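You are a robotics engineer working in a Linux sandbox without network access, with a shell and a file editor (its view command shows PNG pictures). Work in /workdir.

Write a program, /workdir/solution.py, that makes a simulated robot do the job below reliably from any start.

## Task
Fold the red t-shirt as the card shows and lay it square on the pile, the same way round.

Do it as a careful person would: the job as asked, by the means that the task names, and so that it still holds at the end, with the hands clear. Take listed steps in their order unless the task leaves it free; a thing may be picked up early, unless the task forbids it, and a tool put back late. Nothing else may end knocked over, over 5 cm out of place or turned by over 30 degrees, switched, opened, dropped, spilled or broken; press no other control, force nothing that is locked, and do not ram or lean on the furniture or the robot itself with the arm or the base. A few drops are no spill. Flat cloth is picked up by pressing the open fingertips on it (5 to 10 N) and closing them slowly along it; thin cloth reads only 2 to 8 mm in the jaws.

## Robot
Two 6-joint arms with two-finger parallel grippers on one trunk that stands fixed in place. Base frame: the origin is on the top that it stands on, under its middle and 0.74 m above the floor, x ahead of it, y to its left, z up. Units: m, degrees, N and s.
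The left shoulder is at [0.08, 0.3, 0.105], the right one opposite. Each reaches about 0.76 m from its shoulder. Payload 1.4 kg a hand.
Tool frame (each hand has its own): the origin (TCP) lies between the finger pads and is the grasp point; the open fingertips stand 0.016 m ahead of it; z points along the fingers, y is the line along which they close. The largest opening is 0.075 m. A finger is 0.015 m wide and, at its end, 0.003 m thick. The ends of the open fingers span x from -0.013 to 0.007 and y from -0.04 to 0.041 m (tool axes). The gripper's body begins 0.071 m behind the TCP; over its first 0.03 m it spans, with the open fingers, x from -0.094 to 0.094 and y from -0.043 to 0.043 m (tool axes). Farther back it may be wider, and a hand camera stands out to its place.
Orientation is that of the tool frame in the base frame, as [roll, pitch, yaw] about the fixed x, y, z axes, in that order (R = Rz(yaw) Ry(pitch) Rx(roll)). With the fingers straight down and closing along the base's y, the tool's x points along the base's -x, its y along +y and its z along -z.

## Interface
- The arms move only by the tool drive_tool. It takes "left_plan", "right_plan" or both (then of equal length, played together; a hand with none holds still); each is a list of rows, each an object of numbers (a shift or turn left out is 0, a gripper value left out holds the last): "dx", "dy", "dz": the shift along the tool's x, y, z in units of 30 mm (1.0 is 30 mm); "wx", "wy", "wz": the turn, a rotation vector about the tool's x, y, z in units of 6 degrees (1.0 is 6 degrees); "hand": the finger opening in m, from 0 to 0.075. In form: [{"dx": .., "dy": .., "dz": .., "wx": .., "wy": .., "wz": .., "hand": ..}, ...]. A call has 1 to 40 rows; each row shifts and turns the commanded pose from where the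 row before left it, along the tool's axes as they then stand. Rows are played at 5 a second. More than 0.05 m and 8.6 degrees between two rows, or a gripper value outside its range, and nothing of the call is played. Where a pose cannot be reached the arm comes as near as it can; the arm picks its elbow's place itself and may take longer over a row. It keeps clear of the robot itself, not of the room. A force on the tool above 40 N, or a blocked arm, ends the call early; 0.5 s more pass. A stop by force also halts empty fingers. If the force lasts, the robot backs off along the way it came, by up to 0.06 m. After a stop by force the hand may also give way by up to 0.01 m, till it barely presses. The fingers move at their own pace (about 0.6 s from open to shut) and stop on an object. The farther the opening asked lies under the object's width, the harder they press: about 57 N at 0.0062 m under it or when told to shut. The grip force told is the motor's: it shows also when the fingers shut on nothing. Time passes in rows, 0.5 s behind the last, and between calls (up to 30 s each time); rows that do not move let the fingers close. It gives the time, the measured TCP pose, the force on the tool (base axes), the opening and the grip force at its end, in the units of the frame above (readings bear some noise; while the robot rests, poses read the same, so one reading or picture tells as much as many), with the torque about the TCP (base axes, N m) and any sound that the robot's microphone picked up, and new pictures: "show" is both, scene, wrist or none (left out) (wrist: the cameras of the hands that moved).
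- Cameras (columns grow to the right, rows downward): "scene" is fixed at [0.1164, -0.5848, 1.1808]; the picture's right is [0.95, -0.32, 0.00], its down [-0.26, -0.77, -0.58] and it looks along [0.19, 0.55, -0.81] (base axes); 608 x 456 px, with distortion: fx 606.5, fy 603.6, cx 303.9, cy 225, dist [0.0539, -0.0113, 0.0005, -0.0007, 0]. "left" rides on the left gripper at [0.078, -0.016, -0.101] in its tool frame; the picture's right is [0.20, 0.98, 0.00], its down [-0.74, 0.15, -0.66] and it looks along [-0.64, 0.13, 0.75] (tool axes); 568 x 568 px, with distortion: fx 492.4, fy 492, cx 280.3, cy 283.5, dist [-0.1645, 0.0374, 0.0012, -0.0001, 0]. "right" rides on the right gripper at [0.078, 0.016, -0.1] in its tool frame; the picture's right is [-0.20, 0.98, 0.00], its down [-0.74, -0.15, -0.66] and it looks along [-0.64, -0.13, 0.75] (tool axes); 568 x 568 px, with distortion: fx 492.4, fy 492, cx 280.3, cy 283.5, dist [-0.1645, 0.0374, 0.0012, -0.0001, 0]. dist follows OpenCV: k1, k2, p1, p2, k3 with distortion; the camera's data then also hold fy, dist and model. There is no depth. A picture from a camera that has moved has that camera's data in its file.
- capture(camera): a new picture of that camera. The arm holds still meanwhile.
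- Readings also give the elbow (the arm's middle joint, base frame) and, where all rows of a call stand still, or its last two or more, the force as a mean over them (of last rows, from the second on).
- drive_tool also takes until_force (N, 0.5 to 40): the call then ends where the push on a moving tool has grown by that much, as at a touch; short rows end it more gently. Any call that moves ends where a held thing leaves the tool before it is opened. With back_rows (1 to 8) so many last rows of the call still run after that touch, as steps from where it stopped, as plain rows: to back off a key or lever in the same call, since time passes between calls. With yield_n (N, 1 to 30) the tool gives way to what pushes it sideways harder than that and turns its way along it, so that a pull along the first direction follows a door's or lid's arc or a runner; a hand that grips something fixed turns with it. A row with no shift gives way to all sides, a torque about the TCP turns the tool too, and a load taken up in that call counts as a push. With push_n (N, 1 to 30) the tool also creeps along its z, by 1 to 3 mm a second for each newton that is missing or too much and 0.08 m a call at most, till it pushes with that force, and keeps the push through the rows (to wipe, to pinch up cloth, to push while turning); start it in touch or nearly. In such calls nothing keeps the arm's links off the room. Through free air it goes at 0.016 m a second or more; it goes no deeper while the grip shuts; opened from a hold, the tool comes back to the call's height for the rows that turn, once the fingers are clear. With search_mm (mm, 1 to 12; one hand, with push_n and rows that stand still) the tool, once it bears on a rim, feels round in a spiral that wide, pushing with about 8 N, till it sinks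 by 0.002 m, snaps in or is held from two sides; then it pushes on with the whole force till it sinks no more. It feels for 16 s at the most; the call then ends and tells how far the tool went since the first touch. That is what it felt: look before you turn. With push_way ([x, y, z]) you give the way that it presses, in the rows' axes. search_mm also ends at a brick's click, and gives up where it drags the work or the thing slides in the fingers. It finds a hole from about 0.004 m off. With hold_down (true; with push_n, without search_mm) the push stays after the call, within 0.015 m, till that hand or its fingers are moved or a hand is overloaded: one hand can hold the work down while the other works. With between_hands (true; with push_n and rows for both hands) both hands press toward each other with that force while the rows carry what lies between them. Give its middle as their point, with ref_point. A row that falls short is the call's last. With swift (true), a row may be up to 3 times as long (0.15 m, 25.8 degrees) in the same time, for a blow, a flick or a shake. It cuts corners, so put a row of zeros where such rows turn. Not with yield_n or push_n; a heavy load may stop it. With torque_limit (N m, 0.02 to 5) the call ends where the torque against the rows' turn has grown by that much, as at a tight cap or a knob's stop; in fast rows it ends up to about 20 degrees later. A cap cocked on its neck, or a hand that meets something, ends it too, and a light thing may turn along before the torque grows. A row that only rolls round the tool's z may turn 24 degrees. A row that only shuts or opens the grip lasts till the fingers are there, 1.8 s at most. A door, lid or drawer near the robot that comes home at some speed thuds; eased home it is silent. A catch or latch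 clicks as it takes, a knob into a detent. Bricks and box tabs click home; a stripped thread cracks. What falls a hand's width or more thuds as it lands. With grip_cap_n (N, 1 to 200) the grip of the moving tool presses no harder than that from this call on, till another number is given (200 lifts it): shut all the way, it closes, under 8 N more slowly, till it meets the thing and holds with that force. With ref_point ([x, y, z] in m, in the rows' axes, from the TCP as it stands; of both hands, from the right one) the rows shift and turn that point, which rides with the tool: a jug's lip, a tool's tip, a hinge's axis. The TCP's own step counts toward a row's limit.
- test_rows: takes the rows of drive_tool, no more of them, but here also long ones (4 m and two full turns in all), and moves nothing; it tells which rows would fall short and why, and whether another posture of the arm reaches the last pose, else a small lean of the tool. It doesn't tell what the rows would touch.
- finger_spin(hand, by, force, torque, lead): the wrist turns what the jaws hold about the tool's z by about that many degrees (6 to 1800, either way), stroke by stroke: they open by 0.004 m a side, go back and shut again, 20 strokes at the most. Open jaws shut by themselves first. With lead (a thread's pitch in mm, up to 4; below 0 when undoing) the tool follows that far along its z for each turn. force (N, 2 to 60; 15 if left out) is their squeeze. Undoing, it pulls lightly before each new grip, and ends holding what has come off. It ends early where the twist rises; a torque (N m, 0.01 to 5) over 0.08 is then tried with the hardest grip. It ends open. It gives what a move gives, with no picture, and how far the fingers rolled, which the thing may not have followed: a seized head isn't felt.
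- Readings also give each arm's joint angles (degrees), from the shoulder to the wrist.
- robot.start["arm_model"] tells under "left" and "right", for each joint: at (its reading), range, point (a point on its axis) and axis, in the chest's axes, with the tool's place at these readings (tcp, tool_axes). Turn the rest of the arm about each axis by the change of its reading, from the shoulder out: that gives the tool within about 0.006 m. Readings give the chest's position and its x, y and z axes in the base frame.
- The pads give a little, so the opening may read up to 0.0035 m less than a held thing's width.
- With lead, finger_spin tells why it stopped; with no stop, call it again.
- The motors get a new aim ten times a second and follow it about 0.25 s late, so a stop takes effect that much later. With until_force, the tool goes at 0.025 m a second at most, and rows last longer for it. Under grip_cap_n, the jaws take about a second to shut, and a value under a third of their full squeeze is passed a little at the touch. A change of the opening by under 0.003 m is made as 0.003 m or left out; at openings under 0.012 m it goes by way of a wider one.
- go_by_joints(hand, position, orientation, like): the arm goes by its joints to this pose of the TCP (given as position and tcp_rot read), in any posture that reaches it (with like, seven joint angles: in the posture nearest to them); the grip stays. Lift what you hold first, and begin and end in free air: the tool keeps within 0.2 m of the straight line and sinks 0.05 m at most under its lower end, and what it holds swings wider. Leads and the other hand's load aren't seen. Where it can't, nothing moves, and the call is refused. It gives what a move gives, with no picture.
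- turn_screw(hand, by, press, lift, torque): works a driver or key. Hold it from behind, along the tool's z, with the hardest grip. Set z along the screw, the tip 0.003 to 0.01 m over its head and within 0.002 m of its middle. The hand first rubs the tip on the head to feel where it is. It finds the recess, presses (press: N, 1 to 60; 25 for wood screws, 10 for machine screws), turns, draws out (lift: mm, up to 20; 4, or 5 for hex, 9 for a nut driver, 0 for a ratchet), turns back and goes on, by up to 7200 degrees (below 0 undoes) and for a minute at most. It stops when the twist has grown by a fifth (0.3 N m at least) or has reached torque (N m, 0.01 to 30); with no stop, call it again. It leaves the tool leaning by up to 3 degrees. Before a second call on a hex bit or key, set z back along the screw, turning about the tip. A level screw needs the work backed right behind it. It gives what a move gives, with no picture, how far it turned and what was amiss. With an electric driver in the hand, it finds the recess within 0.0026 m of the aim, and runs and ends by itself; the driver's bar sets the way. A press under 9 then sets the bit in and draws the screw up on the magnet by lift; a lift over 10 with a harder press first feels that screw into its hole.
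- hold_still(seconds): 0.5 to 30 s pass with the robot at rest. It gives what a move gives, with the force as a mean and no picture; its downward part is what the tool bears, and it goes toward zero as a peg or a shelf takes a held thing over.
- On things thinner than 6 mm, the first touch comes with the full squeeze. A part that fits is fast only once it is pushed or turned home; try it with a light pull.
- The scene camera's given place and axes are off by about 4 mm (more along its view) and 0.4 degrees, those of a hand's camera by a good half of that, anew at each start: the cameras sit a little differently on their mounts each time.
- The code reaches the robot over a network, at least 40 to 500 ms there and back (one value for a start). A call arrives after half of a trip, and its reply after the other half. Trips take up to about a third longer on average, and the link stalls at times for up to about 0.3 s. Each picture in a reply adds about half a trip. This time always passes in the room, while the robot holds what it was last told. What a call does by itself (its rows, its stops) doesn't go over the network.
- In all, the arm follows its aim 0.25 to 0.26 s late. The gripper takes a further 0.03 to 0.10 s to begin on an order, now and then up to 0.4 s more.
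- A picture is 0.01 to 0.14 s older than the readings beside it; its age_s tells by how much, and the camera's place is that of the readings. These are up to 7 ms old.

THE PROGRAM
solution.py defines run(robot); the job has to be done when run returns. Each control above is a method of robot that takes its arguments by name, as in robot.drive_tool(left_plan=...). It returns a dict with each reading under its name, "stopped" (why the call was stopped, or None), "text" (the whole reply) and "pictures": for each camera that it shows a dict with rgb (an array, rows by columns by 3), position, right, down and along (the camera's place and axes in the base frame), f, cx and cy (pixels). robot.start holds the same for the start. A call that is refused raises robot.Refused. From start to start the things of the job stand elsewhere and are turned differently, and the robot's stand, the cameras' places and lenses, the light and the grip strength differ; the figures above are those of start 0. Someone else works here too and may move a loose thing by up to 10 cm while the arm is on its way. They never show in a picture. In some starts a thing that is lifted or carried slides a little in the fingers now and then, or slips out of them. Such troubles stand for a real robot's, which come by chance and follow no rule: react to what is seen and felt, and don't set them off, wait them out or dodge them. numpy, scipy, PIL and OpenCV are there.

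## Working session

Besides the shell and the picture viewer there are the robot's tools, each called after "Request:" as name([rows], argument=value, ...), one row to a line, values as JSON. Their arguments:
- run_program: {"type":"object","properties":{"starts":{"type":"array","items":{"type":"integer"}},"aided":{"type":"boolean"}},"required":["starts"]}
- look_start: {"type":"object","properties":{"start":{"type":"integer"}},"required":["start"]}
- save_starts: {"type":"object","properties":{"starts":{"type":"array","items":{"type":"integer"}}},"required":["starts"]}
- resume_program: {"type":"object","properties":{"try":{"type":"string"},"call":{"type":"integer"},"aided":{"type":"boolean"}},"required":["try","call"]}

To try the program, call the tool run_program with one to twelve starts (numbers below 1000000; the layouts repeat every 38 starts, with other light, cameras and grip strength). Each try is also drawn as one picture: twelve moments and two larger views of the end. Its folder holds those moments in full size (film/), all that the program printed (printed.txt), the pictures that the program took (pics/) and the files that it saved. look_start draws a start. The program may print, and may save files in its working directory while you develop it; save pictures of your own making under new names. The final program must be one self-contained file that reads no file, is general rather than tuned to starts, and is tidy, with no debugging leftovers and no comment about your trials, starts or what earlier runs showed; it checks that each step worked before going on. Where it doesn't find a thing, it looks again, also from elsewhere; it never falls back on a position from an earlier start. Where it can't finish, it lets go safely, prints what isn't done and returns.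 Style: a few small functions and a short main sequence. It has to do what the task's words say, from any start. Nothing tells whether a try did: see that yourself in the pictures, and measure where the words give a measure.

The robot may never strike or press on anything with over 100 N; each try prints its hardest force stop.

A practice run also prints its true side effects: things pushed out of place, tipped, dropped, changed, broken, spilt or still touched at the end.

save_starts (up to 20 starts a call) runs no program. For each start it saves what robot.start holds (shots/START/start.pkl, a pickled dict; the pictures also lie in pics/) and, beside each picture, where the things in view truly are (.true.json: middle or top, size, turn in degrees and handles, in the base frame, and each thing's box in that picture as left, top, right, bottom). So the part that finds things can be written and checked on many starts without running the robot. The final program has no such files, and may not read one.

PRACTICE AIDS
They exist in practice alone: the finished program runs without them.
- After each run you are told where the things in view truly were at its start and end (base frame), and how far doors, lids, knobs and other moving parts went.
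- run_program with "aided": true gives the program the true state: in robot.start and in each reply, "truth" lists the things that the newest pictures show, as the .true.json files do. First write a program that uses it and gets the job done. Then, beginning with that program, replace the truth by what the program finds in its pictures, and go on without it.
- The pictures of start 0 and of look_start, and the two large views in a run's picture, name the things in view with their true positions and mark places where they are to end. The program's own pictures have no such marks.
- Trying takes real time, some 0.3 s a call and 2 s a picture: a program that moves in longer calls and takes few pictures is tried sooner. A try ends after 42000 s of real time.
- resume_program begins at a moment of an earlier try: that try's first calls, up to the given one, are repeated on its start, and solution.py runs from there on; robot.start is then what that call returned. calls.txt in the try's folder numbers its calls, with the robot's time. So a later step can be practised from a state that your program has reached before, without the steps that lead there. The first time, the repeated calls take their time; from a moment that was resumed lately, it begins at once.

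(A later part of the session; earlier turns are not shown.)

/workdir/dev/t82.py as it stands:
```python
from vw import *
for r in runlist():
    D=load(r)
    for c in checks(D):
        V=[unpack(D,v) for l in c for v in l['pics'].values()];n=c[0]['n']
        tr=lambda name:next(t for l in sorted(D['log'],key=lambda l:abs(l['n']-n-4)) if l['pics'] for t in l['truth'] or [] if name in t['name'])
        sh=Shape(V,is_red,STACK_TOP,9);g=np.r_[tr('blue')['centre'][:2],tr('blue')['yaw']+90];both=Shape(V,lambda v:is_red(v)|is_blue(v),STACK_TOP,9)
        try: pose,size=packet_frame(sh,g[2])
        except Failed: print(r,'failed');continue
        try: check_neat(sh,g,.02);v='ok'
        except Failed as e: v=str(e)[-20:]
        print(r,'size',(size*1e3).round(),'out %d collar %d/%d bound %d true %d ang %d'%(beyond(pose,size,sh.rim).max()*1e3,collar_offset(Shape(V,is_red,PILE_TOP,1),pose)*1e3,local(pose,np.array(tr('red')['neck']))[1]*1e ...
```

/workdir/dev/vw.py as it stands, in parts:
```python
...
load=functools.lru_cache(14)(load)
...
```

```bash
cd /workdir/dev; cat parts/b_cal.py parts/c_see.py parts/d_room.py
```

```text
# ------------------------------------------------------------------------------------------------- calibration

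# Spread of an arm's errors: six joint offsets, the turn and the shift of its camera, the shift of its foot.
ERROR_SPREAD = np.array([0.5, 0.15, 0.15, 3, 2, 3] + [0.25] * 3 + [0.0015] * 3 + [0.008] * 2)
TABLE_VIEWS = np.array([[22, -15, 88, 76, -45, -110], [-5, -5, 85, 72, -45, -110], [-12, -25, 95, 78, -45, -110]])
ROOM_VIEWS = np.array([[-19, 3, 85, 66, -27, -80], [0, -15, 83, 78, -59, -100], [4, -13, 101, 76, -10, -90],
                       [14, -29, 95, 74, 14, -97], [7, -27, 86, 78, 11, -87], [14, -28, 83, 79, 34, -101],
                       [-25, -27, 103, 77, 51, -99]])


def mirrored(hand, postures):
    """Postures of the left arm, for either arm."""
    return postures * np.array([SIDE[hand], 1, 1, 1, SIDE[hand], SIDE[hand]], float)


def camera_pose(view, errors):
    tip, axes = posed(view["hand"], view["q"], errors)
    return tip + axes @ (view["mount"][0] + errors[9:12]), axes @ view["mount"][1] @ turn(errors[6:9])


def largest(mask, weight=1.0):
    """The connected part of a mask that has the most weight."""
    labels = ndimage.label(mask)[0]
    return (labels == np.bincount(labels.ravel(), (mask * weight).ravel()).argmax()) & mask


def optics(views):
    """The pixels of a hand's camera that its own dark fingers leave free, and the colour that white has in it."""
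    bright = np.percentile([cv2.blur(view["rgb"], (5, 5)).max(2) for view in views], 85, axis=0)
    bright[-1] = 0
    fingers = np.maximum.accumulate(largest(bright < 0.6 * np.median(bright[:len(bright) // 2])), 0)
    pixels = np.concatenate([view["rgb"][::8, ::8].reshape(-1, 3) for view in views])
    white = np.median(pixels[pixels[:, 1] >= np.percentile(pixels[:, 1], 78)], 0)
    return {"unhidden": cv2.dilate(fingers.astype(np.uint8), np.ones((13, 13))) == 0, "white": white}


def features(view):
    """Rays (in camera axes) and descriptors of a picture's marked spots."""
    grey = cv2.createCLAHE(3, (6, 6)).apply(cv2.GaussianBlur(view["rgb"][..., 0], (0, 0), 0.8))
    spots, marks = cv2.SIFT_create(1500, contrastThreshold=0.012).detectAndCompute(
        grey, 255 * view["unhidden"].astype(np.uint8))
    if len(spots) < 2:
        return np.ones((2, 3)), np.zeros((2, 128), np.float32)
    lens = np.array([[view["f"], 0, view["cx"]], [0, view["fy"], view["cy"]], [0, 0, 1]])
    rays = cv2.undistortPointsIter(np.array([[spot.pt] for spot in spots]), lens, np.array(view["dist"]),
                                   None, None, (3, 20, 1e-9))[:, 0]
    return np.c_[rays, np.ones(len(rays))], np.sqrt(marks / marks.sum(1, keepdims=True))


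def matches(views):
    """For each pair of views, their numbers and the rays of the spots that both show."""
    found, pairs = [features(view) for view in views], []
    for i, (rays, marks) in enumerate(found):
        for j, (other_rays, other_marks) in enumerate(found[:i]):
            likeness = marks @ other_marks.T
            best, second = likeness.argmax(1), np.partition(likeness, -2, 1)[:, -2]
            mutual = likeness.argmax(0)[best] == np.arange(len(best))
            good = mutual & (1 - likeness.max(1) < 0.6 * (1 - second))
            good &= norm(rays - other_rays[best]) > 0.01
            pairs.append((i, j, rays[good], other_rays[best[good]]))
    return pairs


def consistent(pairs):
    """A sample of the matches that agree on one camera motion per pair of views."""
    kept = []
    for i, j, a, b in pairs:
        if len(a) < 12:
            continue
        agree = cv2.findEssentialMat(a[:, :2], b[:, :2], np.eye(3), cv2.RANSAC, 0.999, 0.002)[1]
        if agree is not None and agree.sum() > max(11, len(a) / 2):
            kept += [(i, j, a[k], b[k]) for k in np.random.default_rng(0).permutation(np.flatnonzero(agree))[:50]]
    if len(kept) < 200:
        raise Failed("the cameras show too little to calibrate the arms")
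    return [np.array(column) for column in zip(*kept)]


def fit_errors(views, pairs):
    """The arms' errors that make the rays of matched spots meet."""
    i, j, a, b = consistent(pairs)

    def errors(scaled):
        return dict(zip(HANDS, scaled.reshape(2, -1) * ERROR_SPREAD))

    def misses(scaled):
        eyes, axes = map(np.array, zip(*[camera_pose(view, errors(scaled)[view["hand"]]) for view in views]))
        line, u, w = unit(eyes[j] - eyes[i]), dot(axes[i], a[:, None]), dot(axes[j], b[:, None])
        m, n = np.cross(line, u), np.cross(line, w)
        return dot(m, w) / np.sqrt(dot(m, m) + dot(n, n) + 1e-4) * views[0]["f"]

    scaled, eye = np.zeros(2 * len(ERROR_SPREAD)), np.eye(2 * len(ERROR_SPREAD))
    for round_ in range(10):
        miss = misses(scaled)
        weight = 0.4 / np.sqrt(1 + (miss / max(0.5, 8 / 2 ** round_)) ** 2)
        slopes = np.array([(misses(scaled + 1e-3 * e) - miss) * weight / 1e-3 for e in eye])
        scaled -= np.linalg.solve(slopes @ slopes.T + eye, slopes @ (miss * weight) + scaled)
    return errors(scaled)


def orbit(hand, centre):
    """Postures that show a thing on the table from several sides."""
    side, postures = SIDE[hand], []
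    for swing, z, back, tilt in ((-70, .2, .07, 0), (-35, .15, .08, -10), (0, .2, .1, 0), (35, .15, .08, -10),
                                 (70, .2, .07, 0), (30, .2, .15, 20), (-30, .23, .15, 20)):
        tip = centre - back * toward(bearing(centre - BASE[hand]) + side * swing)
        tip = vec(np.clip(tip[0], 0.19, 0.5), side * np.clip(side * tip[1], -0.15, 0.22), z)
        out = bearing(tip - BASE[hand])
        postures.append(reach(hand, tip, tool(out + np.clip(wrap(bearing(centre - tip) - out), -80, 80), tilt)))
    return postures


def calibrate(arms):
    """Looks round the room and at the shirt, learns the arms' errors, and returns the views and their matches."""
    views = []
    for hand in HANDS:
        views += arms.tour(hand, mirrored(hand, np.r_[TABLE_VIEWS, ROOM_VIEWS]))
        arms.optics[hand] = optics([view for view in views if view["hand"] == hand])
    centre = Shape([arms.placed(view) for view in views], is_red, 0.03, doubt=0.5).centre
    for hand in HANDS:
        views += arms.tour(hand, orbit(hand, centre))
        arms.optics[hand] = optics([view for view in views if view["hand"] == hand])
    views = [arms.placed(view) for view in views]
    pairs = matches(views)
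    arms.errors = fit_errors(views, pairs)
    return [arms.placed(view) for view in views], pairs


# ------------------------------------------------------------------------------------------------------ vision

CELL, CORNER = 0.002, 0.85
CELLS = np.stack(np.meshgrid(CORNER - CELL * np.arange(475), CORNER - CELL * np.arange(850), [0.0], indexing="ij"),
                 -1)[:, :, 0].astype(np.float32)


def at(chart, points):
    """A table chart's values in the cells under the points."""
    row, column = [np.clip(((CORNER - points[..., k]) / CELL + 0.5).astype(int), 0, chart.shape[k] - 1) for k in (0, 1)]
    return chart[row, column]


def depth_in(mask):
    """Distance of each cell from the mask's border, negative outside."""
    inside, outside = [cv2.distanceTransform(m.astype(np.uint8), cv2.DIST_L2, 5) for m in (mask, ~mask)]
    return (np.maximum(inside - 0.5, 0) - np.maximum(outside - 0.5, 0)) * CELL


def stout(mask, radius):
    """A mask without its thin parts."""
    return depth_in(depth_in(mask) > radius) > -radius


def from_above(view, image, z, cells=CELLS):
    """An image of a view, charted onto the level plane at height z."""
    ray = (cells.astype(np.float32) + (z * UP - view["eye"]).astype(np.float32)) @ view["axes"].astype(np.float32)
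    x, y = [ray[..., k] / np.maximum(ray[..., 2], 1e-3) for k in (0, 1)]
    k1, k2, p1, p2, _ = map(float, view["dist"])
    r = np.minimum(x * x + y * y, 1.2)
    bulge = 1 + k1 * r + k2 * r * r
    column = view["cx"] + view["f"] * (x * bulge + 2 * p1 * x * y + p2 * (r + 2 * x * x))
    row = view["cy"] + view["fy"] * (y * bulge + p1 * (r + 2 * y * y) + 2 * p2 * x * y)
    column, row = np.clip([column, row], -2, 2000).astype(np.float32)
    return cv2.remap(image.astype(np.float32), column, row, cv2.INTER_LINEAR)


def tints(view, blur=0.8):
    """Logarithms of red over green, blue over green, and green."""
    shares = (cv2.GaussianBlur(view["rgb"], (0, 0), blur) + np.float32(4)) / np.float32(view["white"] + 4)
    red, green, blue = np.moveaxis(np.log(shares), -1, 0)
    return red - green, blue - green, green


def is_red(view):
    return tints(view)[0] > 0.39


def is_blue(view):
    red, blue, _ = tints(view)
    return (blue - red > 0.35) & (blue > 0.06)


def votes(views, test, z):
    """For each cell, how many views pass the test there and how many fail it."""
    tally = 0
    for view in views:
        passed = test(view)
        tally = tally + from_above(view, np.dstack([passed, ~passed]) & view["unhidden"][..., None], z)
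    return tally[..., 0], tally[..., 1]


def relief(views, cells, levels):
    """For each cell, the level at which the views agree best on the cloth's weave, and how well they do."""
    weaves, scores = [], []
    for view in views:
        red = np.log(view["rgb"][..., 0].astype(np.float32) + 8)
        weave = cv2.GaussianBlur(red, (0, 0), 0.9) - cv2.GaussianBlur(red, (0, 0), 4)
        weave /= np.sqrt(cv2.GaussianBlur(weave ** 2, (0, 0), 5) + 1e-5)
        weaves.append(np.dstack([weave, np.ones_like(weave)]) * view["unhidden"][..., None])
    for z in levels:
        charts = np.array([from_above(view, weave, z, cells) for view, weave in zip(views, weaves)])
        pairs = cv2.GaussianBlur(charts.sum(0) ** 2 - (charts ** 2).sum(0), (0, 0), 6)
        scores.append(pairs[..., 0] / (pairs[..., 1] + 0.6))
    return levels[np.argmax(scores, 0)], np.max(scores, 0)


class Shape:
    """The outline, at height z, of the largest thing that has the tested colour in the views."""

    def __init__(self, views, test, z, doubt=0.0):
        yes, no = votes(views, test, z)
        coloured = ndimage.binary_opening((yes > 0.5) & (no < 0.5 + doubt * yes))
        self.views, self.test, self.z, self.unseen = views, test, z, yes + no < 0.5
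        self.mask = ndimage.binary_fill_holes(largest(coloured, yes))
        if self.mask.sum() * CELL ** 2 < 0.005:
            raise Failed("a shirt was not found")
        self.holes = self.mask & (yes < 0.5) & (no > 0.5)
        self.depth, self.centre = depth_in(self.mask), CELLS[self.mask].mean(0, dtype=float)
        cells = max(cv2.findContours(self.mask.astype(np.uint8), cv2.RETR_EXTERNAL, cv2.CHAIN_APPROX_NONE)[0], key=len)
        self.rim = ndimage.gaussian_filter1d(CELLS[cells[:, 0, 1], cells[:, 0, 0]].astype(float), 1.5, 0, mode="wrap")

    def inside(self, points):
        cells = [(CORNER - points[..., k]) / CELL for k in (0, 1)]
        return ndimage.map_coordinates(self.depth, cells, order=1, mode="nearest")

    def strayed(self, views):
        """The share of the colour that newer views show near the shape, but well outside it."""
        yes = votes(views, self.test, self.z)[0]
        return yes[(-0.13 < self.depth) & (self.depth < -0.03)].sum() / (yes[self.depth > -0.13].sum() + 500)

    def edge(self, point, inward):
        """Where a line through the point, going inward, enters the shape."""
        line = point + np.arange(-0.04, 0.07, 0.001)[:, None] * inward
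        within = self.inside(line) > 0
        if within[0] or not within.any():
            raise Missed("the shirt's edge is not where it should be")
        return line[within.argmax()]

    def extreme(self, pose, direction, x=(-1, 1), y=(-1, 1)):
        """The rim's farthest point in a direction, within the given ranges, all in the frame of a pose."""
        p = local(pose, self.rim)
        p = p[(x[0] < p[:, 0]) & (p[:, 0] < x[1]) & (y[0] < p[:, 1]) & (p[:, 1] < y[1])]
        if not len(p):
            raise Failed("the shirt is not where it should be")
        return p[dot(p, vec(*direction)).argmax()]

    def extent(self, pose):
        """The corners of the rectangle that the shape fills, in the frame of a pose; small tips don't count."""
        low, high = np.percentile(local(pose, CELLS[self.mask])[:, :2], [2, 98], axis=0)
        return low - (high - low) / 48, high + (high - low) / 48

    def tips(self, radius=0.03):
        """The rim's corners, the directions in which they point, and their angles."""
        cells = CELLS[self.mask]
        round_ = [cells[near] for near in cKDTree(cells).query_ball_point(self.rim, radius)]
        share = np.array([len(near) for near in round_]) * CELL ** 2 / (np.pi * radius ** 2)
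        share = ndimage.gaussian_filter1d(share, 2, mode="wrap")
        corners = np.flatnonzero((share == ndimage.minimum_filter1d(share, 31, mode="wrap")) & (share < 0.42))
        return self.rim[corners], unit(self.rim[corners] - [round_[k].mean(0) for k in corners]), 360 * share[corners]

    def border(self, pose, side, xs):
        """How far the rim lies from a pose's x axis, on one side of it, at each of xs."""
        return np.array([side * self.extreme(pose, (0, side), x=(x - 0.008, x + 0.008))[1] for x in xs])

    def misfit(self, poses, points, normals, scale=0.007):
        """From 0 where the outline lies on the rim to 1 where it is far outside, and more where it is within."""
        depths = self.inside(put(poses, points + np.array([-0.006, 0.006, 0.018])[:, None, None] * normals))
        misses = (depths[..., :2, :] - [[0.006], [-0.006]]) ** 2
        return (misses / (misses + scale ** 2)).mean((-1, -2)) + 2 * (depths[..., 2, :] > 0).mean(-1)

    def fit(self, outline, near=None, within=(0.1, 0.1, 30)):
        """The pose at which a piece of outline best lies on the rim, and its misfit."""
        points, normals = along(outline)
        if near is None:
            rim, outward = along(self.rim, 0.01)
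            k = np.linspace(0, len(points) - 1, 9).astype(int)[1:-1]
            angles = (bearing(outward)[:, None] - bearing(normals[k])).ravel()
            places = np.repeat(rim, len(k), 0) - dot(turn(UP, angles), np.tile(points[k], (len(rim), 1))[:, None])
            poses = np.c_[places[:, :2], angles]
        else:
            offsets = grid(*[np.linspace(-1, 1, 11)] * 3) * within
            poses = np.c_[put(near, offsets[:, :2])[:, :2], near[2] + offsets[:, 2]]
        middle = points.mean(0)
        poses[:, :2], points = put(poses, middle)[:, :2], points - middle
        poses = poses[np.argsort(self.misfit(poses, points, normals, 0.012))[:12]]
        for size in np.repeat([0.003, 0.0015, 0.0007], 3):
            tried = poses[:, None] + size * grid(*[[0, -1, 1]] * 3) * [1, 1, 400]
            miss = self.misfit(tried, points, normals)
            poses = tried[np.arange(len(poses)), miss.argmin(1)]
        return shifted(poses[miss.min(1).argmin()], *-middle[:2]), miss.min()


def along(corners, step=0.012):
    """Evenly spaced points and outward normals along a line of corners that runs anticlockwise."""
    corners = put((0, 0, 0), corners)
    way = np.r_[0, np.cumsum(norm(np.diff(corners, axis=0)))]
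    marks = np.arange(step / 2, way[-1], step)
    behind, points, ahead = [np.stack([np.interp(marks + d, way, c) for c in corners.T], -1)
                             for d in (-step / 2, 0, step / 2)]
    return points, np.cross(unit(ahead - behind), UP)


def beyond(pose, size, points):
    """How far points lie outside a rectangle; negative within it."""
    return (np.abs(local(pose, points)[..., :2]) - np.divide(size, 2)).max(-1)


def box(length, width):
    return np.array([(1, -1), (1, 1), (-1, 1), (-1, -1), (1, -1)]) * (length / 2, width / 2)


# -------------------------------------------------------------------------------------------------------- room

PILE_SIZE, PILE_FACE = (0.22, 0.18), (0.21, 0.172)
PILE_TOP, STACK_TOP, LOW_THING, CARD_HEIGHT, CARD_WIDTH = 0.042, 0.064, 0.09, 0.27, 0.45
PILE_OUTLINE = [(-0.104, 0.081), (-0.104, -0.081), (0.09, -0.087), (0.104, -0.05), (0.095, -0.025), (0.092, 0),
                (0.095, 0.025), (0.104, 0.05), (0.09, 0.087), (-0.104, 0.081)]
FEET = (norm(CELLS) < 0.05) | ((CELLS[..., 0] < 0.1) & (np.abs(np.abs(CELLS[..., 1]) - 0.3) < 0.1))


def cloud(views, pairs):
    """The places in space of the matched spots."""
    points = []
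    for i, j, a, b in pairs:
        a, b, base = unit(a @ views[i]["axes"].T), unit(b @ views[j]["axes"].T), views[j]["eye"] - views[i]["eye"]
        normal = np.cross(a, b)
        sine = norm(normal) + 1e-9
        far_a, far_b = [dot(np.cross(base, ray), normal) / sine ** 2 for ray in (b, a)]
        good = (np.abs(normal @ base) < 0.004 * far_a * sine) & (sine > 0.08) & (far_a > 0.1) & (far_b > 0.1)
        points.append(views[i]["eye"] + a[good] * far_a[good, None])
    points = np.concatenate(points)
    return points[cKDTree(points).query_ball_point(points, 0.025, return_length=True) > 7]


def table_test(views, shirt):
    """A test for the colour that the table has round the shirt, in each hand's camera."""
    ring, colour = (-0.07 < shirt.depth) & (shirt.depth < -0.03), {}
    for hand in HANDS:
        charts = [from_above(view, np.dstack([*tints(view, 2), view["unhidden"] & ~is_red(view)]), 0)[ring]
                  for view in views if view["hand"] == hand]
        colour[hand] = np.median(np.concatenate([chart[chart[:, 3] > 0.99, :3] for chart in charts]), 0)

    def is_table(view):
        red, blue, green = [tint - usual for tint, usual in zip(tints(view, 2), colour[view["hand"]])]
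        return (np.abs(red) < 0.15) & (np.abs(blue) < 0.25) & (green > -1.0)

    return is_table


def card_heights(points):
    """A chart of the standing card, a tent whose front is the steep plane that most points lie on."""
    points = points[points[:, 2] < CARD_HEIGHT]
    if len(points) < 50:
        return np.zeros(CELLS.shape[:2])
    a, b, c = points[np.random.default_rng(0).integers(len(points), size=(3, 300))]
    normals = unit(np.cross(b - a, c - a))
    on = (np.abs(normals @ points.T - dot(normals, a)[:, None]) < 0.008) & (np.abs(np.abs(normals[:, 2:]) - 0.35) < 0.2)
    front = points[on[on.sum(1).argmax()] & (norm(points - np.median(points, 0)) < 0.33)]
    if len(front) < 50:
        return np.zeros(CELLS.shape[:2])
    normal = np.linalg.svd(front - front.mean(0), full_matrices=False)[2][-1]
    normal *= np.sign(normal[2])
    run = normal[2] / norm(normal[:2])
    foot = np.r_[(front.mean(0) + unit(level(normal)) * run * front[:, 2].mean())[:2], bearing(-normal)]
    left, right = np.percentile(local(foot, front)[:, 1], [0.5, 99.5]) + [-0.035, 0.035]
    if local(foot, vec(0))[1] < 0:
        right = max(right, left + CARD_WIDTH)
    else:
        left = min(left, right - CARD_WIDTH)
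    x, y, _ = np.moveaxis(local(foot, CELLS), -1, 0)
    heights = np.clip(CARD_HEIGHT - (np.abs(x - CARD_HEIGHT * run) - 0.01) / run, 0, CARD_HEIGHT)
    return heights * ((left < y) & (y < right))


class Room:
    """Charts of the distance to anything but free table (clear), to the card, and to all that stands there.

    pile is the pile's pose as last known; home is where it belongs, once it has been slid away from there.
    doubted is where a shirt lay when it last seemed to have been moved. drift is how far from its aim the shirt has
    tended to land on the pile.
    """

    def __init__(self, views, pairs, earlier):
        shirt, blue = Shape(views, is_red, 0.01, doubt=0.2), Shape(views, is_blue, 0.02, doubt=1)
        yes, no = votes(views, table_test(views, shirt), 0)
        points = cloud(views, pairs)
        card = card_heights(points[(points[:, 2] > 0.01) & (at(shirt.depth, points) < -0.03)])
        covered = (np.maximum(shirt.depth, blue.depth) > -0.03) & (earlier is None or earlier.free)
        free = ((yes > no + 0.5) | covered) & (card == 0) & ~FEET
        self.free = largest(stout(free, 0.02), shirt.mask + 1e-6)
        hull = cv2.convexHull(cv2.findNonZero(self.free.astype(np.uint8)))
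        table = cv2.fillPoly(np.zeros(FEET.shape, np.uint8), [hull], 1) > 0
        things = table & ~self.free & (no > 1) & (depth_in(FEET) < -0.03) & (depth_in(card > 0) < -0.02)
        self.fixed = np.maximum(card, LOW_THING * stout(things & (blue.depth < -0.06), 0.015))
        self.from_card = -depth_in(card > 0) if card.any() else np.ones(FEET.shape)
        self.pile, self.home, self.doubted = np.r_[blue.centre[:2], 0], earlier and earlier.home, vec(0)
        self.drift = earlier.drift if earlier else vec(0)
        self.keep_off(self.pile)

    def own_place(self):
        return self.pile if self.home is None else self.home

    def keep_off(self, *poses):
        """Charts folded shirts at these poses."""
        under = np.zeros(self.free.shape, bool)
        for pose in poses:
            under |= beyond(pose, PILE_SIZE, CELLS) < 0.015
        height = np.maximum(self.fixed, PILE_TOP * under)[::5, ::5, None]
        self.space = ndimage.distance_transform_edt(height <= 5 * CELL * np.arange(45), 5 * CELL)
        self.clear, self.from_things = depth_in(self.free & ~under), -depth_in(FEET | under | (self.fixed > 0))

    def crowding(self, points, margin):
        """Cost of points that have less than margin of free table round them, summed over the last axis."""
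        return ((np.clip(margin - at(self.clear, points), 0, 0.12) / 0.025) ** 2).sum(-1)

    def distance(self, points):
        """How far points in space are from what stands on the table."""
        cells = np.rint((points * [-1, -1, 1] + [CORNER, CORNER, 0]) / (5 * CELL)).astype(int)
        return self.space[tuple(np.moveaxis(np.clip(cells, 0, np.array(self.space.shape) - 1), -1, 0))]

    def brushing(self, tips):
        """Cost of fingertips coming near a thing, or of the cloth that hangs from them passing near the card."""
        cost = excess(0.085 - at(self.from_card, tips), 0.03) + excess(0.06 - self.distance(tips), 0.015)
        return np.minimum(cost, 60)

    def open_spot(self):
        """The roomiest place on the table that lies well within reach."""
        spots = grid(np.arange(0.2, 0.42, 0.01), np.arange(-0.2, 0.2, 0.01), [0])
        return spots[at(self.clear, spots).argmax()]

    def clearance(self, centres):
        """How far the balls of a hand, without its fingers, and of its arm stay from the table and what is on it."""
        centres = centres[..., 4:24, :]
        return (np.minimum(self.distance(centres), centres[..., 2]) - RADII[4:24]).min(-1)
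```

```bash
cd /workdir/dev; cat x_full.py x_log.py harness.py | head -220; ls ../runs/049_start296 | head -30; cat ../runs/049_start296/notes.txt | tail -30
```

```text
_T0 = _time.time(); _LIMIT = 55; _fas = fold_and_stack
class _Late(Exception): pass
def fold_and_stack(arms, tol):
    if _time.time() - _T0 > 60 * _LIMIT: raise _Late
    note('=== ATTEMPT at min %.0f' % ((_time.time() - _T0) / 60))
    try: return _fas(arms, tol)
    except Failed as e: note('=== FAILED', str(e)); raise
def run(robot):
    _STATE['scene'] = ('carry', 'pinch', 'park', 'slide')
    try: _run(robot)
    except _Late: print('late')
    except Exception: _tb.print_exc(limit=-3, file=_sys.stdout)
    finally: save()
def _who(k=2):
    f = _sys._getframe(k)
    while f.f_code.co_name.startswith(('<', '_')): f = f.f_back
    return f.f_code.co_name
def _watch(owner, name, tell):
    inner = owner[name] if isinstance(owner, dict) else getattr(owner, name)
    def _outer(*a, **k):
        try: r = inner(*a, **k)
        except Failed as e:
            note('   ', name + '<' + _who(), 'FAILED', str(e)); raise
        note('   ', name + '<' + _who(), *tell(r, *a, **k)); return r
    owner.__setitem__(name, _outer) if isinstance(owner, dict) else setattr(owner, name, _outer)
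_G = globals()
_watch(Shape, 'fit', lambda r, *a, **k: r)
_watch(Shape, 'strayed', lambda r, *a: [r])
_watch(_G, 'tighten', lambda r, *a: [r])
_watch(_G, 'packet_frame', lambda r, s, *a: [*r, 'out', beyond(*r, s.rim).max()])
_watch(_G, 'shows_print', lambda r, s: [r, int(s.holes.sum())])
_watch(_G, 'strip_place', lambda r, *a: r)
_watch(_G, 'out_of_the_way', lambda r, *a: [r])
_watch(_G, 'flip_places', lambda r, *a: r)
_watch(_G, 'pile_frame', lambda r, *a: [r])
_watch(_G, 'half_frame', lambda r, s, side: ['side', side, 'off', r[1], 'even', is_even(s, r[0], side), s.border(r[0], -side, np.linspace(0.03 - LENGTH, -0.22, 7))])
_watch(_G, 'hem_corners', lambda r, *a: [r])
_watch(_G, 'plan_push', lambda r, room, a, b: [a, b, r and r.end])
_watch(_G, 'flat_frame', lambda r, s: r or [None])
_watch(_G, 'relief', lambda r, *a: [np.percentile(r[0][r[1] > .2] - PILE_TOP, [10, 50, 90, 99])])
_press_on = press_on
def press_on(arms, shirt, path, *a):
    note('    path', _who(), np.round(path.cost).astype(int).tolist(), 'spins', [int(s[0]) for s in path.spins], 'cpu %.0f rss %d' % (_time.process_time(), __import__('resource').getrusage(0).ru_maxrss // 1024))
    _STATE.setdefault('paths', []).append(dict(n=arms.robot.n, tips=path.tips, hands=path.hands, rim=shirt.rim)); save()
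    return _press_on(arms, shirt, path, *a)
_Room = Room.__init__
def _room(s, *a, **k): _Room(s, *a, **k); _STATE['room'] = dict(free=s.free, fixed=s.fixed.astype(np.float32), from_card=s.from_card, home=None)
Room.__init__ = _room
_run = run


# ==== development harness (not part of the final program) ====
import os as _os, pickle as _pickle, sys as _sys, time as _time, traceback as _tb
_KNOWN = {h + '_' + k for h in HANDS for k in ('position', 'tcp_rot', 'contact_force', 'mean force', 'ft_torque', 'opening', 'grasp_force', 'joint angles', 'elbow')} | {'time_s', 'chest position', 'chest axes', 'head pan, tilt'}
_LOG = []; _FILE = [None]; _STATE = {}
def note(*a):
    if _FILE[0] is None: _FILE[0] = open('notes.txt', 'w')
    print(*[np.round(x, 3).tolist() if isinstance(x, (np.ndarray, float, np.floating)) else x for x in a], file=_FILE[0], flush=True)
def _pack(v): return {**v, 'rgb': cv2.imencode('.jpg', v['rgb'], [cv2.IMWRITE_JPEG_QUALITY, 93, cv2.IMWRITE_JPEG_SAMPLING_FACTOR, cv2.IMWRITE_JPEG_SAMPLING_FACTOR_444])[1], 'unhidden': None}
class Spy:
    def __init__(s, robot): s.r = robot; s.start = robot.start; s.Refused = robot.Refused; s.n = 0
    def drive_tool(s, **k):
        f = _sys._getframe(2); names = []
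        while f and len(names) < 4:
            if not f.f_code.co_name.startswith(('<', '_')) and f.f_code.co_name not in ('travel', 'tries', 'go', 'play') and f.f_code.co_name not in names: names.append(f.f_code.co_name)
            f = f.f_back
        if names[0] in _STATE.get('scene', ()) and names[:2] != ['park', 'tour']: k['show'] = 'both' if k['show'] == 'wrist' else 'scene'
        t = _time.time(); r = s.r.drive_tool(**k); s.n += 1; A = _STATE['arms']; A.reply = r
        hands = [h for h in HANDS if h + '_plan' in k]
        extra = [l[:220] for l in r['text'].split('\n') if l and l.split(':')[0].strip() not in _KNOWN and 'joints allow' not in l and 'so far' not in l]
        note('#%d' % s.n, '<'.join(names[:3]), 't=%.0f real=%.0f rows=%d%s' % (r['time_s'], _time.time() - t, len(k[hands[0] + '_plan']), 'S' * k['swift']),
             *['%s%s e%s F%s o%.4f' % (h[0], np.round(A.pose(h)[0] * 1e3).astype(int).tolist(), np.round((A.pose(h)[0] - posed(h, A.q[h], A.errors[h])[0]) * 1e3).astype(int).tolist(), np.round(r[h + '_contact_force']).astype(int).tolist(), r[h + '_opening']) for h in hands], *extra)
        if extra: print('#%d' % s.n, names[:2], *[e[:150] for e in extra])
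        _LOG.append(dict(n=s.n, names=names, time=r['time_s'], truth=r.get('truth'), pics={c: _pack(A.view(c) if c in HANDS else p) for c, p in r['pictures'].items()},
                         tips={h: A.pose(h) for h in HANDS}, state=_pickle.dumps({a: getattr(A, a) for a in ('q', 'sent', 'way', 'push', 'errors')})))
        return r
    def go_by_joints(s, **k):
        r = s.r.go_by_joints(**k); s.n += 1; note('#%d anchor' % s.n, k['hand']); return r
_init = Arms.__init__
def _spied(s, robot): _STATE['arms'] = s; _init(s, Spy(robot))
Arms.__init__ = _spied
def save():
    A = _STATE['arms']
    _pickle.dump(dict(log=_LOG, optics=A.optics, errors=A.errors, **{k: v for k, v in _STATE.items() if k != 'arms'}), open('log.pkl', 'wb'))
def start_no(): return int(_os.getcwd().split('start')[-1].split('_')[0])
def resumed(robot, run):
    A = Arms(robot); D = _pickle.load(open(f'/workdir/runs/{run}/log.pkl', 'rb'))
    e = min(D['log'], key=lambda l: abs(l['time'] - robot.start['time_s'])); print('resumed at', e['n'], e['names'], e['time'], robot.start['time_s'])
    for k, v in _pickle.loads(e['state']).items(): setattr(A, k, v)
    A.sent = {h: A.command(h, A.q[h]) for h in HANDS}; A.optics = D['optics']; A.robot.n = e['n']; return A, D
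calls.txt
film
film.png
log.pkl
notes.txt
pics
printed.txt
solution.py
#320 tour<close_views<inspect t=690 real=3 rows=8S l[388, 185, 255] e[2, 3, -5] F[0, 0, -1] o0.0748
#321 tour<close_views<inspect t=692 real=2 rows=3S l[299, 160, 293] e[-1, 2, 0] F[0, 3, 2] o0.0748
#322 tour<close_views<inspect t=694 real=2 rows=4S l[328, 276, 254] e[2, 3, -7] F[1, -2, 0] o0.0748
#323 park<tour<close_views t=696 real=2 rows=10S l[237, 301, 201] e[-1, 0, -3] F[-1, 0, -1] o0.0748
    fit<packet_frame [0.434, 0.145, 152.238] 0.39
    fit<packet_frame [0.432, 0.14, 148.958] 0.229
    packet_frame<find_packet [0.432, 0.14, 148.958] [0.215, 0.162] out 0.006
    plan_push<bring [0.432, 0.14, 148.958] [0.501, 0.315, 135.194] [0.475, 0.225, 157.598]
    path bring [0, 0, 0, 0, 0, 0, 0, 0, 0] spins [180] cpu 82 rss 776
#324 press_on<bring<push_home t=700 real=3 rows=9S l[368, 21, 99] e[0, -2, -1] F[1, -1, 0] o0.0748
    strayed<press_on 0.0
#325 press_on<bring<push_home t=702 real=2 rows=8 l[369, 25, 7] e[1, 2, -3] F[1, -1, 1] o0.0748
#326 slide<bring<push_home t=703 real=24 rows=4 l[397, 66, 9] e[-1, -2, -4] F[2, -4, 0] o0.0748
#327 slide<bring<push_home t=704 real=28 rows=1 l[405, 76, 9] e[-1, -1, -4] F[2, -4, 0] o0.0748
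#328 slide<bring<push_home t=705 real=31 rows=2 l[420, 95, 11] e[0, -2, -3] F[0, -3, 0] o0.0748
#329 slide<bring<push_home t=706 real=26 rows=1 l[426, 105, 12] e[-2, -2, -2] F[-2, 0, 0] o0.0748
#330 slide<bring<push_home t=707 real=37 rows=2 l[440, 127, 13] e[0, -1, 1] F[3, -5, 1] o0.0748
#331 slide<bring<push_home t=708 real=15 rows=1 l[441, 127, 13] e[0, -2, 3] F[4, -4, 2] o0.0748
#332 slide<bring<push_home t=709 real=9 rows=4 l[430, 112, 103] e[0, 0, -4] F[0, 0, -3] o0.0748
#333 park<slide<bring t=711 real=3 rows=9S l[240, 302, 206] e[1, 1, 1] F[0, -1, 2] o0.0748 r[238, -298, 196] e[-2, -2, 2] F[2, 1, 2] o0.0750
#334 tour<close_views<inspect t=714 real=3 rows=10S l[398, 279, 295] e[3, 2, -5] F[0, -1, 1] o0.0748
#335 tour<close_views<inspect t=715 real=2 rows=4S l[346, 177, 281] e[0, 4, -1] F[1, 2, 0] o0.0748
#336 tour<close_views<inspect t=717 real=2 rows=6S l[386, 360, 256] e[2, 4, -7] F[0, 0, 0] o0.0748
#337 park<tour<close_views t=720 real=2 rows=10S l[237, 300, 203] e[-2, -1, -1] F[1, 0, 3] o0.0748
    fit<packet_frame [0.483, 0.229, 152.198] 0.355
    fit<packet_frame [0.481, 0.225, 147.438] 0.221
    packet_frame<find_packet [0.481, 0.225, 147.438] [0.217, 0.163] out 0.006
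=== FAILED the shirt does not lie square on the pile
#338 put_down<succeeds<run t=721 real=1 rows=2 l[237, 300, 203] e[-2, -1, -1] F[1, 2, 1] o0.0398 r[237, -299, 196] e[-2, -2, 2] F[0, 0, 2] o0.0400
#339 park<put_down<succeeds t=722 real=2 rows=2 l[237, 301, 203] e[-2, 0, -1] F[0, 0, 1] o0.0748 r[237, -299, 196] e[-3, -2, 2] F[0, 0, 1] o0.0750
```

```bash
cd /workdir/dev; cat vw.py; cat t79.py; cat t47.py
```

```text
from ld import *
from util import project
from t7 import crop,mark
import functools
load=functools.lru_cache(14)(load)
def looks(D):
    """groups of tour pictures between manipulations: dict(n, what, views(packed), truth, after)"""
    out=[];last='start'
    for l in D['log']:
        if l['names'][0]=='tour':
            if 'calibrate' in l['names'] or 'find_pile' in l['names']: continue
            if not out or out[-1]['closed']: out.append(dict(n=l['n'],after=last,views=[],closed=False,truth=None))
            out[-1]['views']+=[v for c,v in l['pics'].items() if c in HANDS]
            for t in l['truth'] or []:
                if t.get('name','').startswith('red'): out[-1]['truth']=t
        elif 'tour' not in l['names']:
            if out: out[-1]['closed']=True
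            for k in ('lay_by_corners','lay_by_hem','lay_over','fold_second_side','fold_hem','slide','turn_over','pat','take_off'):
                if k in l['names']: last=k.replace('lay_by_','').replace('fold_','')
    return out
def top(D,L,z=.004,box_=(.62,.0,.48,-.3),scale=.8,paths=True):
    V=[unpack(D,v) for v in L['views']];P=[p for p in D.get('paths',[]) if p['n']>=L['n']][:1]
    return paint(photo(V,z),[P[0]['tips'][1:-2,i] for i in range(len(P[0]['hands']))] if P and paths else [],P[0]['tips'][1] if P and paths else [],crop=box_,scale=scale)
def scene(D,l,size=300,centre=None,half=.36):
    v=unpack(D,l['pics']['scene']);c=vec(.33,.08,.12) if centre is None else centre
    u=project(v,c);r=v['f']*half/((c-v['position'])@v['along'])
    M=np.array([[2*r/size,0,u[0]-r],[0,2*r/size,u[1]-r]]);return cv2.warpAffine(v['rgb'],M,(size,size),flags=cv2.INTER_CUBIC|cv2.WARP_INVERSE_MAP)
def runs(no): return sorted([p.split('/')[-1] for p in glob.glob(f'/workdir/runs/{no:03d}_start*')],key=lambda s:int(s.split('start')[1]))
def show(ims,n,lab=None,name='t'): mont(ims,n,f'/workdir/tmp/{name}.png',lab)
def sheet(D,L,box_=(.55,.0,.42,-.28),scale=.85,z=.004,truth=True):
    V=[unpack(D,v) for v in L['views']];t=L['truth'];K=np.array(t['own_corners']+[t['neck']]) if t and truth else [];P=[p for p in D.get('paths',[]) if p['n']>=L['n']][:1]
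    return paint(photo(V,z),[put(np.r_[g[:2],0],box(.012,.012)) for g in (P[0]['tips'][1] if P else [])],dots=K,crop=box_,scale=scale)
def table(no,rows,n=4,**k):
    ims=[];lab=[]
    for s,ks in rows:
        D=load(f'{no:03d}_start{s}');L=looks(D)
        for i in ks: ims.append(sheet(D,L[i],**k));lab.append('%d %d %s'%(s,i,L[i]['after']))
    show(ims,n,lab)
def near(D,L,half=.17,z=.012,ang=None,res=.001):
    V=[unpack(D,v) for v in L['views']];t=L['truth'];K=np.array(t['own_corners']+[t['neck']]);c=np.array(t['centre']);g=np.r_[c[:2],bearing(K[4]-c) if ang is None else ang]
    z=z+(.042 if c[2]>.04 else 0);im=crop(photo(V,z),g,(half,-half),(half*.88,-half*.88),res);m=lambda P,c,**k:mark(im,g,P,c,half,half*.88,res,**k)
    m(K[:2],(0,255,0));m(K[2:4],(0,0,255));m(K[4],(255,0,255));C=np.array(t['corners']);m(np.r_[C,C[:1]],(255,255,255),line=True)
    for p in [p for p in D.get('paths',[]) if p['n']>=L['n']][:1]: m(p['tips'][1],(255,255,0))
    s=sorted([norm(C[1]-C[0]),norm(C[2]-C[1])]);cv2.putText(im,'%dx%d h%d'%(s[1]*1e3,s[0]*1e3,t['top_z']*1e3),(4,im.shape[0]-6),0,.55,(0,0,0),2);return im
def room_of(D,n):
    r=Room.__new__(Room);r.__dict__.update(D['room']);b=troom.LY[n%38]['folded blue t-shirt'];r.pile=np.r_[b["centre"][:2],wrap(b["yaw"]+90)];r.free=depth_in(depth_in(r.free|(np.abs(local(r.pile,CELLS)[...,:2])<(.135,.115)).all(-1))>-.02)>.02;r.keep_off(r.pile);return r
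def checks(D):
    """for each stack, the last set of overhead pictures"""
    out=[];cur=[]
    for l in D['log']:
        if 'turn_over' in l['names'] and cur: out.append(cur[-8:]);cur=[]
        if l['names'][0]=='tour' and {'check_edges','smooth_and_check'}&set(l['names']): cur.append(l)
    return out+[cur[-8:]]*bool(cur)
def runlist(): return [r for a in sys.argv[1:] for r in (runs(int(a)) if ':' not in a else ['%03d_start%s'%(int(a.split(':')[0]),s) for s in a.split(':')[1].split(',')])]
# pushes: lean, height, relative slips (in blue's frame)
from vw import *
I=lambda v:np.round(np.ravel(v)).astype(int).tolist()
for r in [r for a in sys.argv[1:] for r in runs(int(a))]:
    D=load(r);G=D['log']
    def st(n,d):
        for l in [l for l in G if (l['n']-n)*d>=0][::d][:14]:
            T={t['name'].split()[-2]:t for t in (l['truth'] or []) if l['pics'] and 'shirt' in t['name']}
            if len(T)==3:
                g=np.r_[T['blue']['centre'][:2],T['blue']['yaw']+90];return np.r_[local(g,np.array([T['yellow']['centre'],T['red']['centre']]))[:,:2].ravel(),T['red']['top_z']-.042]*1e3
    for p in D['paths']:
        C=[l for l in G if p['n']<l['n']<=p['n']+12]
        if len(p['hands'])>1 or abs(p['tips'][1,0,2]-.01)>1e-4 or not C: continue
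        S=[l for l in C if l['names'][0]=='slide'];u=unit(p['tips'][-3,0]-p['tips'][1,0]);a,b=st(p['n']+1,-1),st(S[-1]['n']+1,1)
        if a is None or b is None: continue
        h=p['hands'][0];print(r[1:].replace('start',''),h[0],'dir',I(bearing(u)),'lean',I([np.degrees(np.arcsin(l['tips'][h][1][:,2]@u)) for l in S[:-1:2]]),'x',I(S[0]['tips'][h][1][:,0]@u),'z',I([l['tips'][h][0][2]*1e3 for l in S[:-1:2]]),'yel',I(a[:2]),I((b-a)[:2]),'red',I(a[2:4]),I((b-a)[2:4]),'top',I([a[4],b[4]]))
# pile history: per push, in the frame of the pushed face at the start
from vw import *
no=int(sys.argv[1]);I=lambda v:np.round(v).astype(int).tolist()
for s in map(int,sys.argv[2:]):
    D=load(f'{no:03d}_start{s}');log=D['log'];print('==',s)
    def at_(n,back=False):
        o={}
        for l in log[::-1] if back else log:
            if (l['n']<=n if back else l['n']>=n):
                for t in l['truth'] or []:
                    for c in ('blue','yellow'):
                        if c in t.get('name','') and l['pics']: o.setdefault(c,np.r_[t['centre'][:2],t['yaw']+90])
                if len(o)==2: return o
    for p in D['paths']:
        l=[l for l in log if l['n']==p['n']+1]
        if not l or 'bring' not in l[0]['names'] or p['tips'][1,0,2]<.002: continue
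        e=next((l['n'] for l in log if l['n']>p['n']+2 and l['names'][0]=='park'),None);o=e and at_(e);a=at_(p['n']+1,True)
        if not o: continue
        T=p['tips'][1:-2,0];f=a['blue'].copy();f[2]+=90*round(wrap(bearing(f-T[0])-f[2])/90)
        rel=lambda c:I(np.r_[(local(f,o[c])-local(f,a[c]))[:2]*1e3,wrap(o[c][2]-a[c][2])])
        print(' #%d'%p['n'],p['hands'][0][0],'tow ' if T[0,2]>.03 else 'push','face',int(f[2]-a['blue'][2]),I(local(f,T[0])[:2]*1e3),I(local(f,T[-1])[:2]*1e3),'blue',rel('blue'),'yel',rel('yellow'),'at',I(o['blue']*[1e3,1e3,1]),'y-b',I((o['yellow']-o['blue'])*[1e3,1e3,1]))
```

```bash
cd /workdir/dev; python t79.py 49; cat t70.py
```

```text
49_290 l dir [75] lean [16, 25, 25] x [-1] z [8, 12, 16] yel [8, -12] [3, 18] red [-31, 6] [0, -5] top [37, 44]
49_290 l dir [61] lean [26, 26, 26] x [1] z [5, 17, 18] yel [11, 6] [-1, 4] red [-31, 1] [0, -2] top [44, 44]
49_292 l dir [-76] lean [25, 25, 25] x [-1] z [9, 10, 11] yel [12, -4] [-2, 8] red [4, -5] [1, -2] top [36, 39]
49_292 r dir [-86] lean [23, 25, 24] x [1] z [6, 13, 15] yel [11, 4] [0, -3] red [5, -7] [0, -1] top [39, 38]
49_292 r dir [-101] lean [26, 26, 27] x [1] z [11, 12, 13] yel [11, 1] [-2, 5] red [5, -8] [0, 0] top [38, 37]
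49_292 r dir [-111] lean [26, 26, 23] x [-1] z [12, 14, 14] yel [10, 6] [0, 1] red [5, -8] [0, 0] top [37, 39]
49_293 r dir [86] lean [26, 26, 33] x [-1] z [10, 9, 14] yel [7, -12] [2, 10] red [-26, 7] [0, -2] top [36, 36]
49_293 l dir [72] lean [25, 26, 27] x [1] z [6, 13, 16] yel [9, -2] [2, 5] red [-26, 5] [0, 1] top [36, 36]
49_293 l dir [66] lean [26, 26, 26] x [-1] z [7, 10, 10] yel [12, 3] [0, 0] red [-25, 7] [1, -2] top [36, 38]
49_295 l dir [65] lean [26, 26, 27] x [1] z [9, 11, 12] yel [12, -6] [2, 10] red [-14, 9] [0, -1] top [32, 32]
49_295 l dir [54] lean [26, 26, 26] x [-1] z [5, 13, 14] yel [14, 3] [0, 6] red [-14, 7] [0, -4] top [32, 40]
49_295 l dir [60] lean [26, 25, 25] x [-1] z [6, 11, 12] yel [14, 9] [-2, -3] red [-14, 4] [1, 1] top [40, 42]
49_296 l dir [55] lean [26, 26, 25] x [1] z [9, 11, 13] yel [11, -6] [0, 7] red [-28, -1] [0, -3] top [39, 39]
49_297 l dir [-4] lean [24, 24] x [-1] z [6, 10] yel [7, -10] [1, 0] red [-25, 12] [0, 0] top [39, 39]
49_297 r dir [86] lean [25, 24, 27] x [-1] z [8, 10, 9] yel [8, -10] [7, 20] red [-25, 12] [0, -4] top [39, 45]
49_298 r dir [83] lean [26, 25, 25] x [-1] z [10, 11, 11] yel [8, -11] [1, 5] red [-30, 13] [0, -3] top [38, 39]
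49_298 l dir [79] lean [22, 24, 20] x [-1] z [11, 15, 19] yel [9, -7] [4, 21] red [-30, 11] [0, -1] top [39, 45]
49_298 l dir [50] lean [26, 26, 26] x [-1] z [8, 14, 18] yel [14, 15] [-2, -7] red [-31, 9] [0, 0] top [45, 46]
49_298 l dir [35] lean [26, 24] x [-1] z [9, 11] yel [11, 8] [2, -2] red [-31, 10] [-1, 0] top [46, 45]
49_301 r dir [71] lean [26, 26, 26] x [-1] z [11, 11, 10] yel [10, -10] [2, 4] red [-29, 8] [0, -2] top [40, 40]
49_301 l dir [66] lean [25, 26, 26] x [-1] z [8, 9, 10] yel [12, -5] [1, 16] red [-29, 6] [-1, 0] top [40, 43]
49_301 l dir [57] lean [26, 26, 26] x [-1] z [8, 11, 10] yel [14, 10] [1, 1] red [-30, 5] [0, 0] top [43, 44]
49_301 l dir [58] lean [26, 26, 25] x [-1] z [9, 8, 9] yel [14, 11] [0, 0] red [-30, 5] [0, -1] top [44, 44]
# overhead check in the frame of the true blue + hang frame + end frame
from vw import *
ims=[];lab=[]
for r in [r for a in sys.argv[1:] for r in (runs(int(a)) if ':' not in a else ['%03d_start%s'%(int(a.split(':')[0]),s) for s in a.split(':')[1].split(',')])]:
    D=load(r)
    for c in checks(D):
        V=[unpack(D,v) for l in c for v in l['pics'].values()];n=c[0]['n']
        tr=lambda name:next(t for l in sorted(D['log'],key=lambda l:abs(l['n']-n-4)) if l['pics'] for t in l['truth'] or [] if name in t['name']);ps=lambda t:np.r_[t['centre'][:2],t['yaw']+90]
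        sh=Shape(V,is_red,STACK_TOP,9);both=Shape(V,lambda v:is_red(v)|is_blue(v),STACK_TOP,9);half=.16
        aided=bool(c[0]['truth']);T=[p for p in D['paths'] if p['n']<n and len(p['hands'])==2][-1]['tips'];g=ps(tr('blue')) if aided else np.r_[sh.centre[:2],bearing((T[-4]-T[-3]).mean(0))]
        im=crop(photo(V,STACK_TOP,12),g,(half,-half),(half*.88,-half*.88),.001);m=lambda P,c,**k:mark(im,g,P,c,half,half*.88,.001,**k)
        m(both.rim,(0,255,0),line=True);m(sh.rim,(255,255,255),line=True);I=lambda v:np.round(np.ravel(v)*1e3).astype(int).tolist();p=local(g,sh.rim)[:,:2];h=np.divide(PILE_SIZE,2);lo,hi=sh.extent(g)
        if aided:
            t=tr('red');K=np.array(t['own_corners']+[t['neck']]);m(K[:2],(0,255,0));m(K[2:4],(0,0,255));m(K[4],(255,0,255));m(put(g,box(.22,.18)),(0,255,255),line=True)
            print(r,'edges +x+y-x-y',I([hi-h,-lo-h]),'tips',I([p.max(0)-h,-p.min(0)-h]),'both',I(np.subtract(both.extent(g),(lo,hi))[::-1]),'neck',I(local(g,K[4])[:2]),'top',I(t['top_z']-.042))
        F=[l for l in D['log'] if l['n']<n and 'scene' in l['pics']];H=[l for l in F if 'turn_over' in l['names'] and l['names'][0]=='carry'][-3]
        ims+=[scene(D,H,320,(H['tips']['left'][0]+H['tips']['right'][0])/2-.09*UP,.16),im,scene(D,F[-1],320,vec(*g[:2],.05),.16)];lab+=[r[1:].replace('start',''),'','']
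show(ims,6,lab)
```

```bash
cd /workdir/dev; cat t85.py; python - <<'E'
from vw import *
D=load('049_start290')
for l in D['log'][::-1]:
    T={t['name']:t for t in (l['truth'] or []) if l['pics'] and 'shirt' in t['name']}
    if len(T)==3:
        for k,t in T.items(): print(l['n'],t)
        break
print([ (t) for t in D['log'][3]['truth'] if 'folded' in t['name']])
E
```

```text
# landing in the true blue's frame
from vw import *
I=lambda v:np.round(np.ravel(v)*1e3).astype(int).tolist()
for r in runlist():
    D=load(r);G=D['log']
    for i,l in enumerate(G):
        if l['names'][:2]!=['pinch','turn_over']: continue
        def tr(k,name,step=1):
            while True:
                t=next((t for t in G[k]['truth'] or [] if name in t['name']),None) if G[k]['pics'] else None
                if t: return t
                k+=step
        ps=lambda t:np.r_[t['centre'][:2],t['yaw']+90]
        g=ps(tr(i,'blue',-1));g2=ps(tr(i+5,'blue'));T=[p for p in D['paths'] if p['n']<l['n']][-1]['tips']
        o=['aim',I(local(g,T[-3])[:,:2])]
        for k in (i+2,i+3):
            o+=['| e',I((local(g,np.array([G[k]['tips'][h][0] for h in HANDS]))-local(g,T[8 if k==i+2 else -3]))[:,:2]),'nk',I(local(g,np.array(tr(k,'red')['neck']))[:2])]
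        t=tr(i+5,'red')
        print(r[1:].replace('start',''),*o,'| blue',I(local(g,g2)[:2]),int(wrap(g2[2]-g[2])),'nk',I(local(g2,np.array(t['neck']))[:2]),'c',I(local(g2,np.array(t['centre']))[:2]))
332 {'name': 'red t-shirt', 'centre': [0.567, 0.35, 0.056], 'corners': [[0.438, 0.304, 0.048], [0.618, 0.247, 0.059], [0.681, 0.404, 0.063], [0.488, 0.453, 0.047]], 'top_z': 0.077, 'own_corners': [[0.465, 0.351, 0.043], [0.521, 0.413, 0.05], [0.503, 0.305, 0.065], [0.554, 0.397, 0.056]], 'lies_open': 0.26, 'neck': [0.451, 0.386, 0.043]}
332 {'name': 'folded blue t-shirt', 'centre': [0.537, 0.361, 0.031], 'size': [0.189, 0.229, 0.021], 'yaw': 71.0, 'tilt': 0, 'foot_top_z': [0.021, 0.042]}
332 {'name': 'folded yellow t-shirt', 'centre': [0.525, 0.355, 0.01], 'size': [0.189, 0.229, 0.021], 'yaw': 69.0, 'tilt': 0, 'foot_top_z': [-0.002, 0.022]}
[]
```

```bash
cd /workdir/dev; python t85.py 49; python t82.py 49
```

```text
49_290 aim [-58, -65, -59, 71] | e [0, 2, 0, -5] nk [105, 12] | e [3, 3, 3, -6] nk [87, 13] | blue [0, 0] 0 nk [88, 10] c [-30, 5]
49_292 aim [-60, 66, -58, -70] | e [2, -1, 1, -2] nk [133, -20] | e [7, -2, 5, 1] nk [108, -14] | blue [0, 0] 0 nk [111, -15] c [5, -5]
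49_293 aim [-52, -68, -55, 68] | e [-1, 3, -3, -2] nk [112, 20] | e [0, 3, -2, -4] nk [87, 31] | blue [-4, 1] 1 nk [94, 27] c [-25, 8]
49_294 aim [-64, -66, -65, 70] | e [-1, 2, 0, -1] nk [134, -6] | e [0, 0, 4, -4] nk [117, 5] | blue [-7, 1] 2 nk [124, 0] c [-7, 3]
49_295 aim [-53, -66, -56, 70] | e [0, 2, -5, -1] nk [125, -4] | e [2, 2, 1, -4] nk [96, 7] | blue [-8, 0] 1 nk [105, 6] c [-14, 9]
49_296 aim [-60, -68, -57, 68] | e [0, 3, 0, -2] nk [111, -9] | e [-1, 2, 4, -2] nk [87, -20] | blue [-6, -2] -1 nk [93, -18] c [-26, -2]
49_297 aim [-66, -63, -69, 73] | e [0, 3, -3, -3] nk [96, 5] | e [5, 4, -1, -5] nk [83, 17] | blue [-3, 0] 1 nk [87, 15] c [-25, 12]
49_298 aim [-77, -78, -77, 58] | e [3, -2, -3, 0] nk [112, -5] | e [5, -1, 1, -3] nk [97, 18] | blue [0, 0] 0 nk [98, 18] c [-29, 13]
49_299 aim [-64, -69, -65, 67] | e [2, 2, -2, -2] nk [83, 1] | e [2, 3, 0, -4] nk [71, 8] | blue [0, 0] 0 nk [71, 8] c [-50, 15]
49_300 aim [-63, -59, -61, 77] | e [2, 3, -2, -3] nk [117, -14] | e [3, 1, 9, -5] nk [111, -16] | blue [-6, -3] 0 nk [119, -14] c [-1, -1]
49_301 aim [-57, -71, -57, 65] | e [2, 0, -4, -2] nk [115, -3] | e [1, -1, -3, -4] nk [75, -1] | blue [-9, -1] 0 nk [84, 0] c [-29, 7]
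049_start290 size [216. 177.] out 8 collar 0/0 bound 15 true 16 ang 2 ok
049_start292 size [216. 182.] out 6 collar 24/-11 bound 15 true 16 ang 1 ok
049_start293 size [222. 178.] out 6 collar 5/8 bound 11 true 8 ang 4 ok
049_start294 size [240. 195.] out 10 collar 18/9 bound 25 true 13 ang -2 the pile is not neat
049_start295 size [224. 188.] out 6 collar 8/-3 bound 12 true 11 ang 0 ok
049_start296 size [222. 167.] out 6 collar 1/1 bound 19 true 12 ang -7 ok
049_start297 size [214. 182.] out 5 collar 1/-3 bound 11 true 21 ang 4 ok
049_start298 size [230. 185.] out 12 collar 5/11 bound 16 true 36 ang 3 ok
049_start300 size [222. 203.] out 6 collar 38/-20 bound 26 true 15 ang 0 the pile is not neat
049_start301 size [223. 183.] out 12 collar 10/-2 bound 16 true 15 ang -1 ok
```

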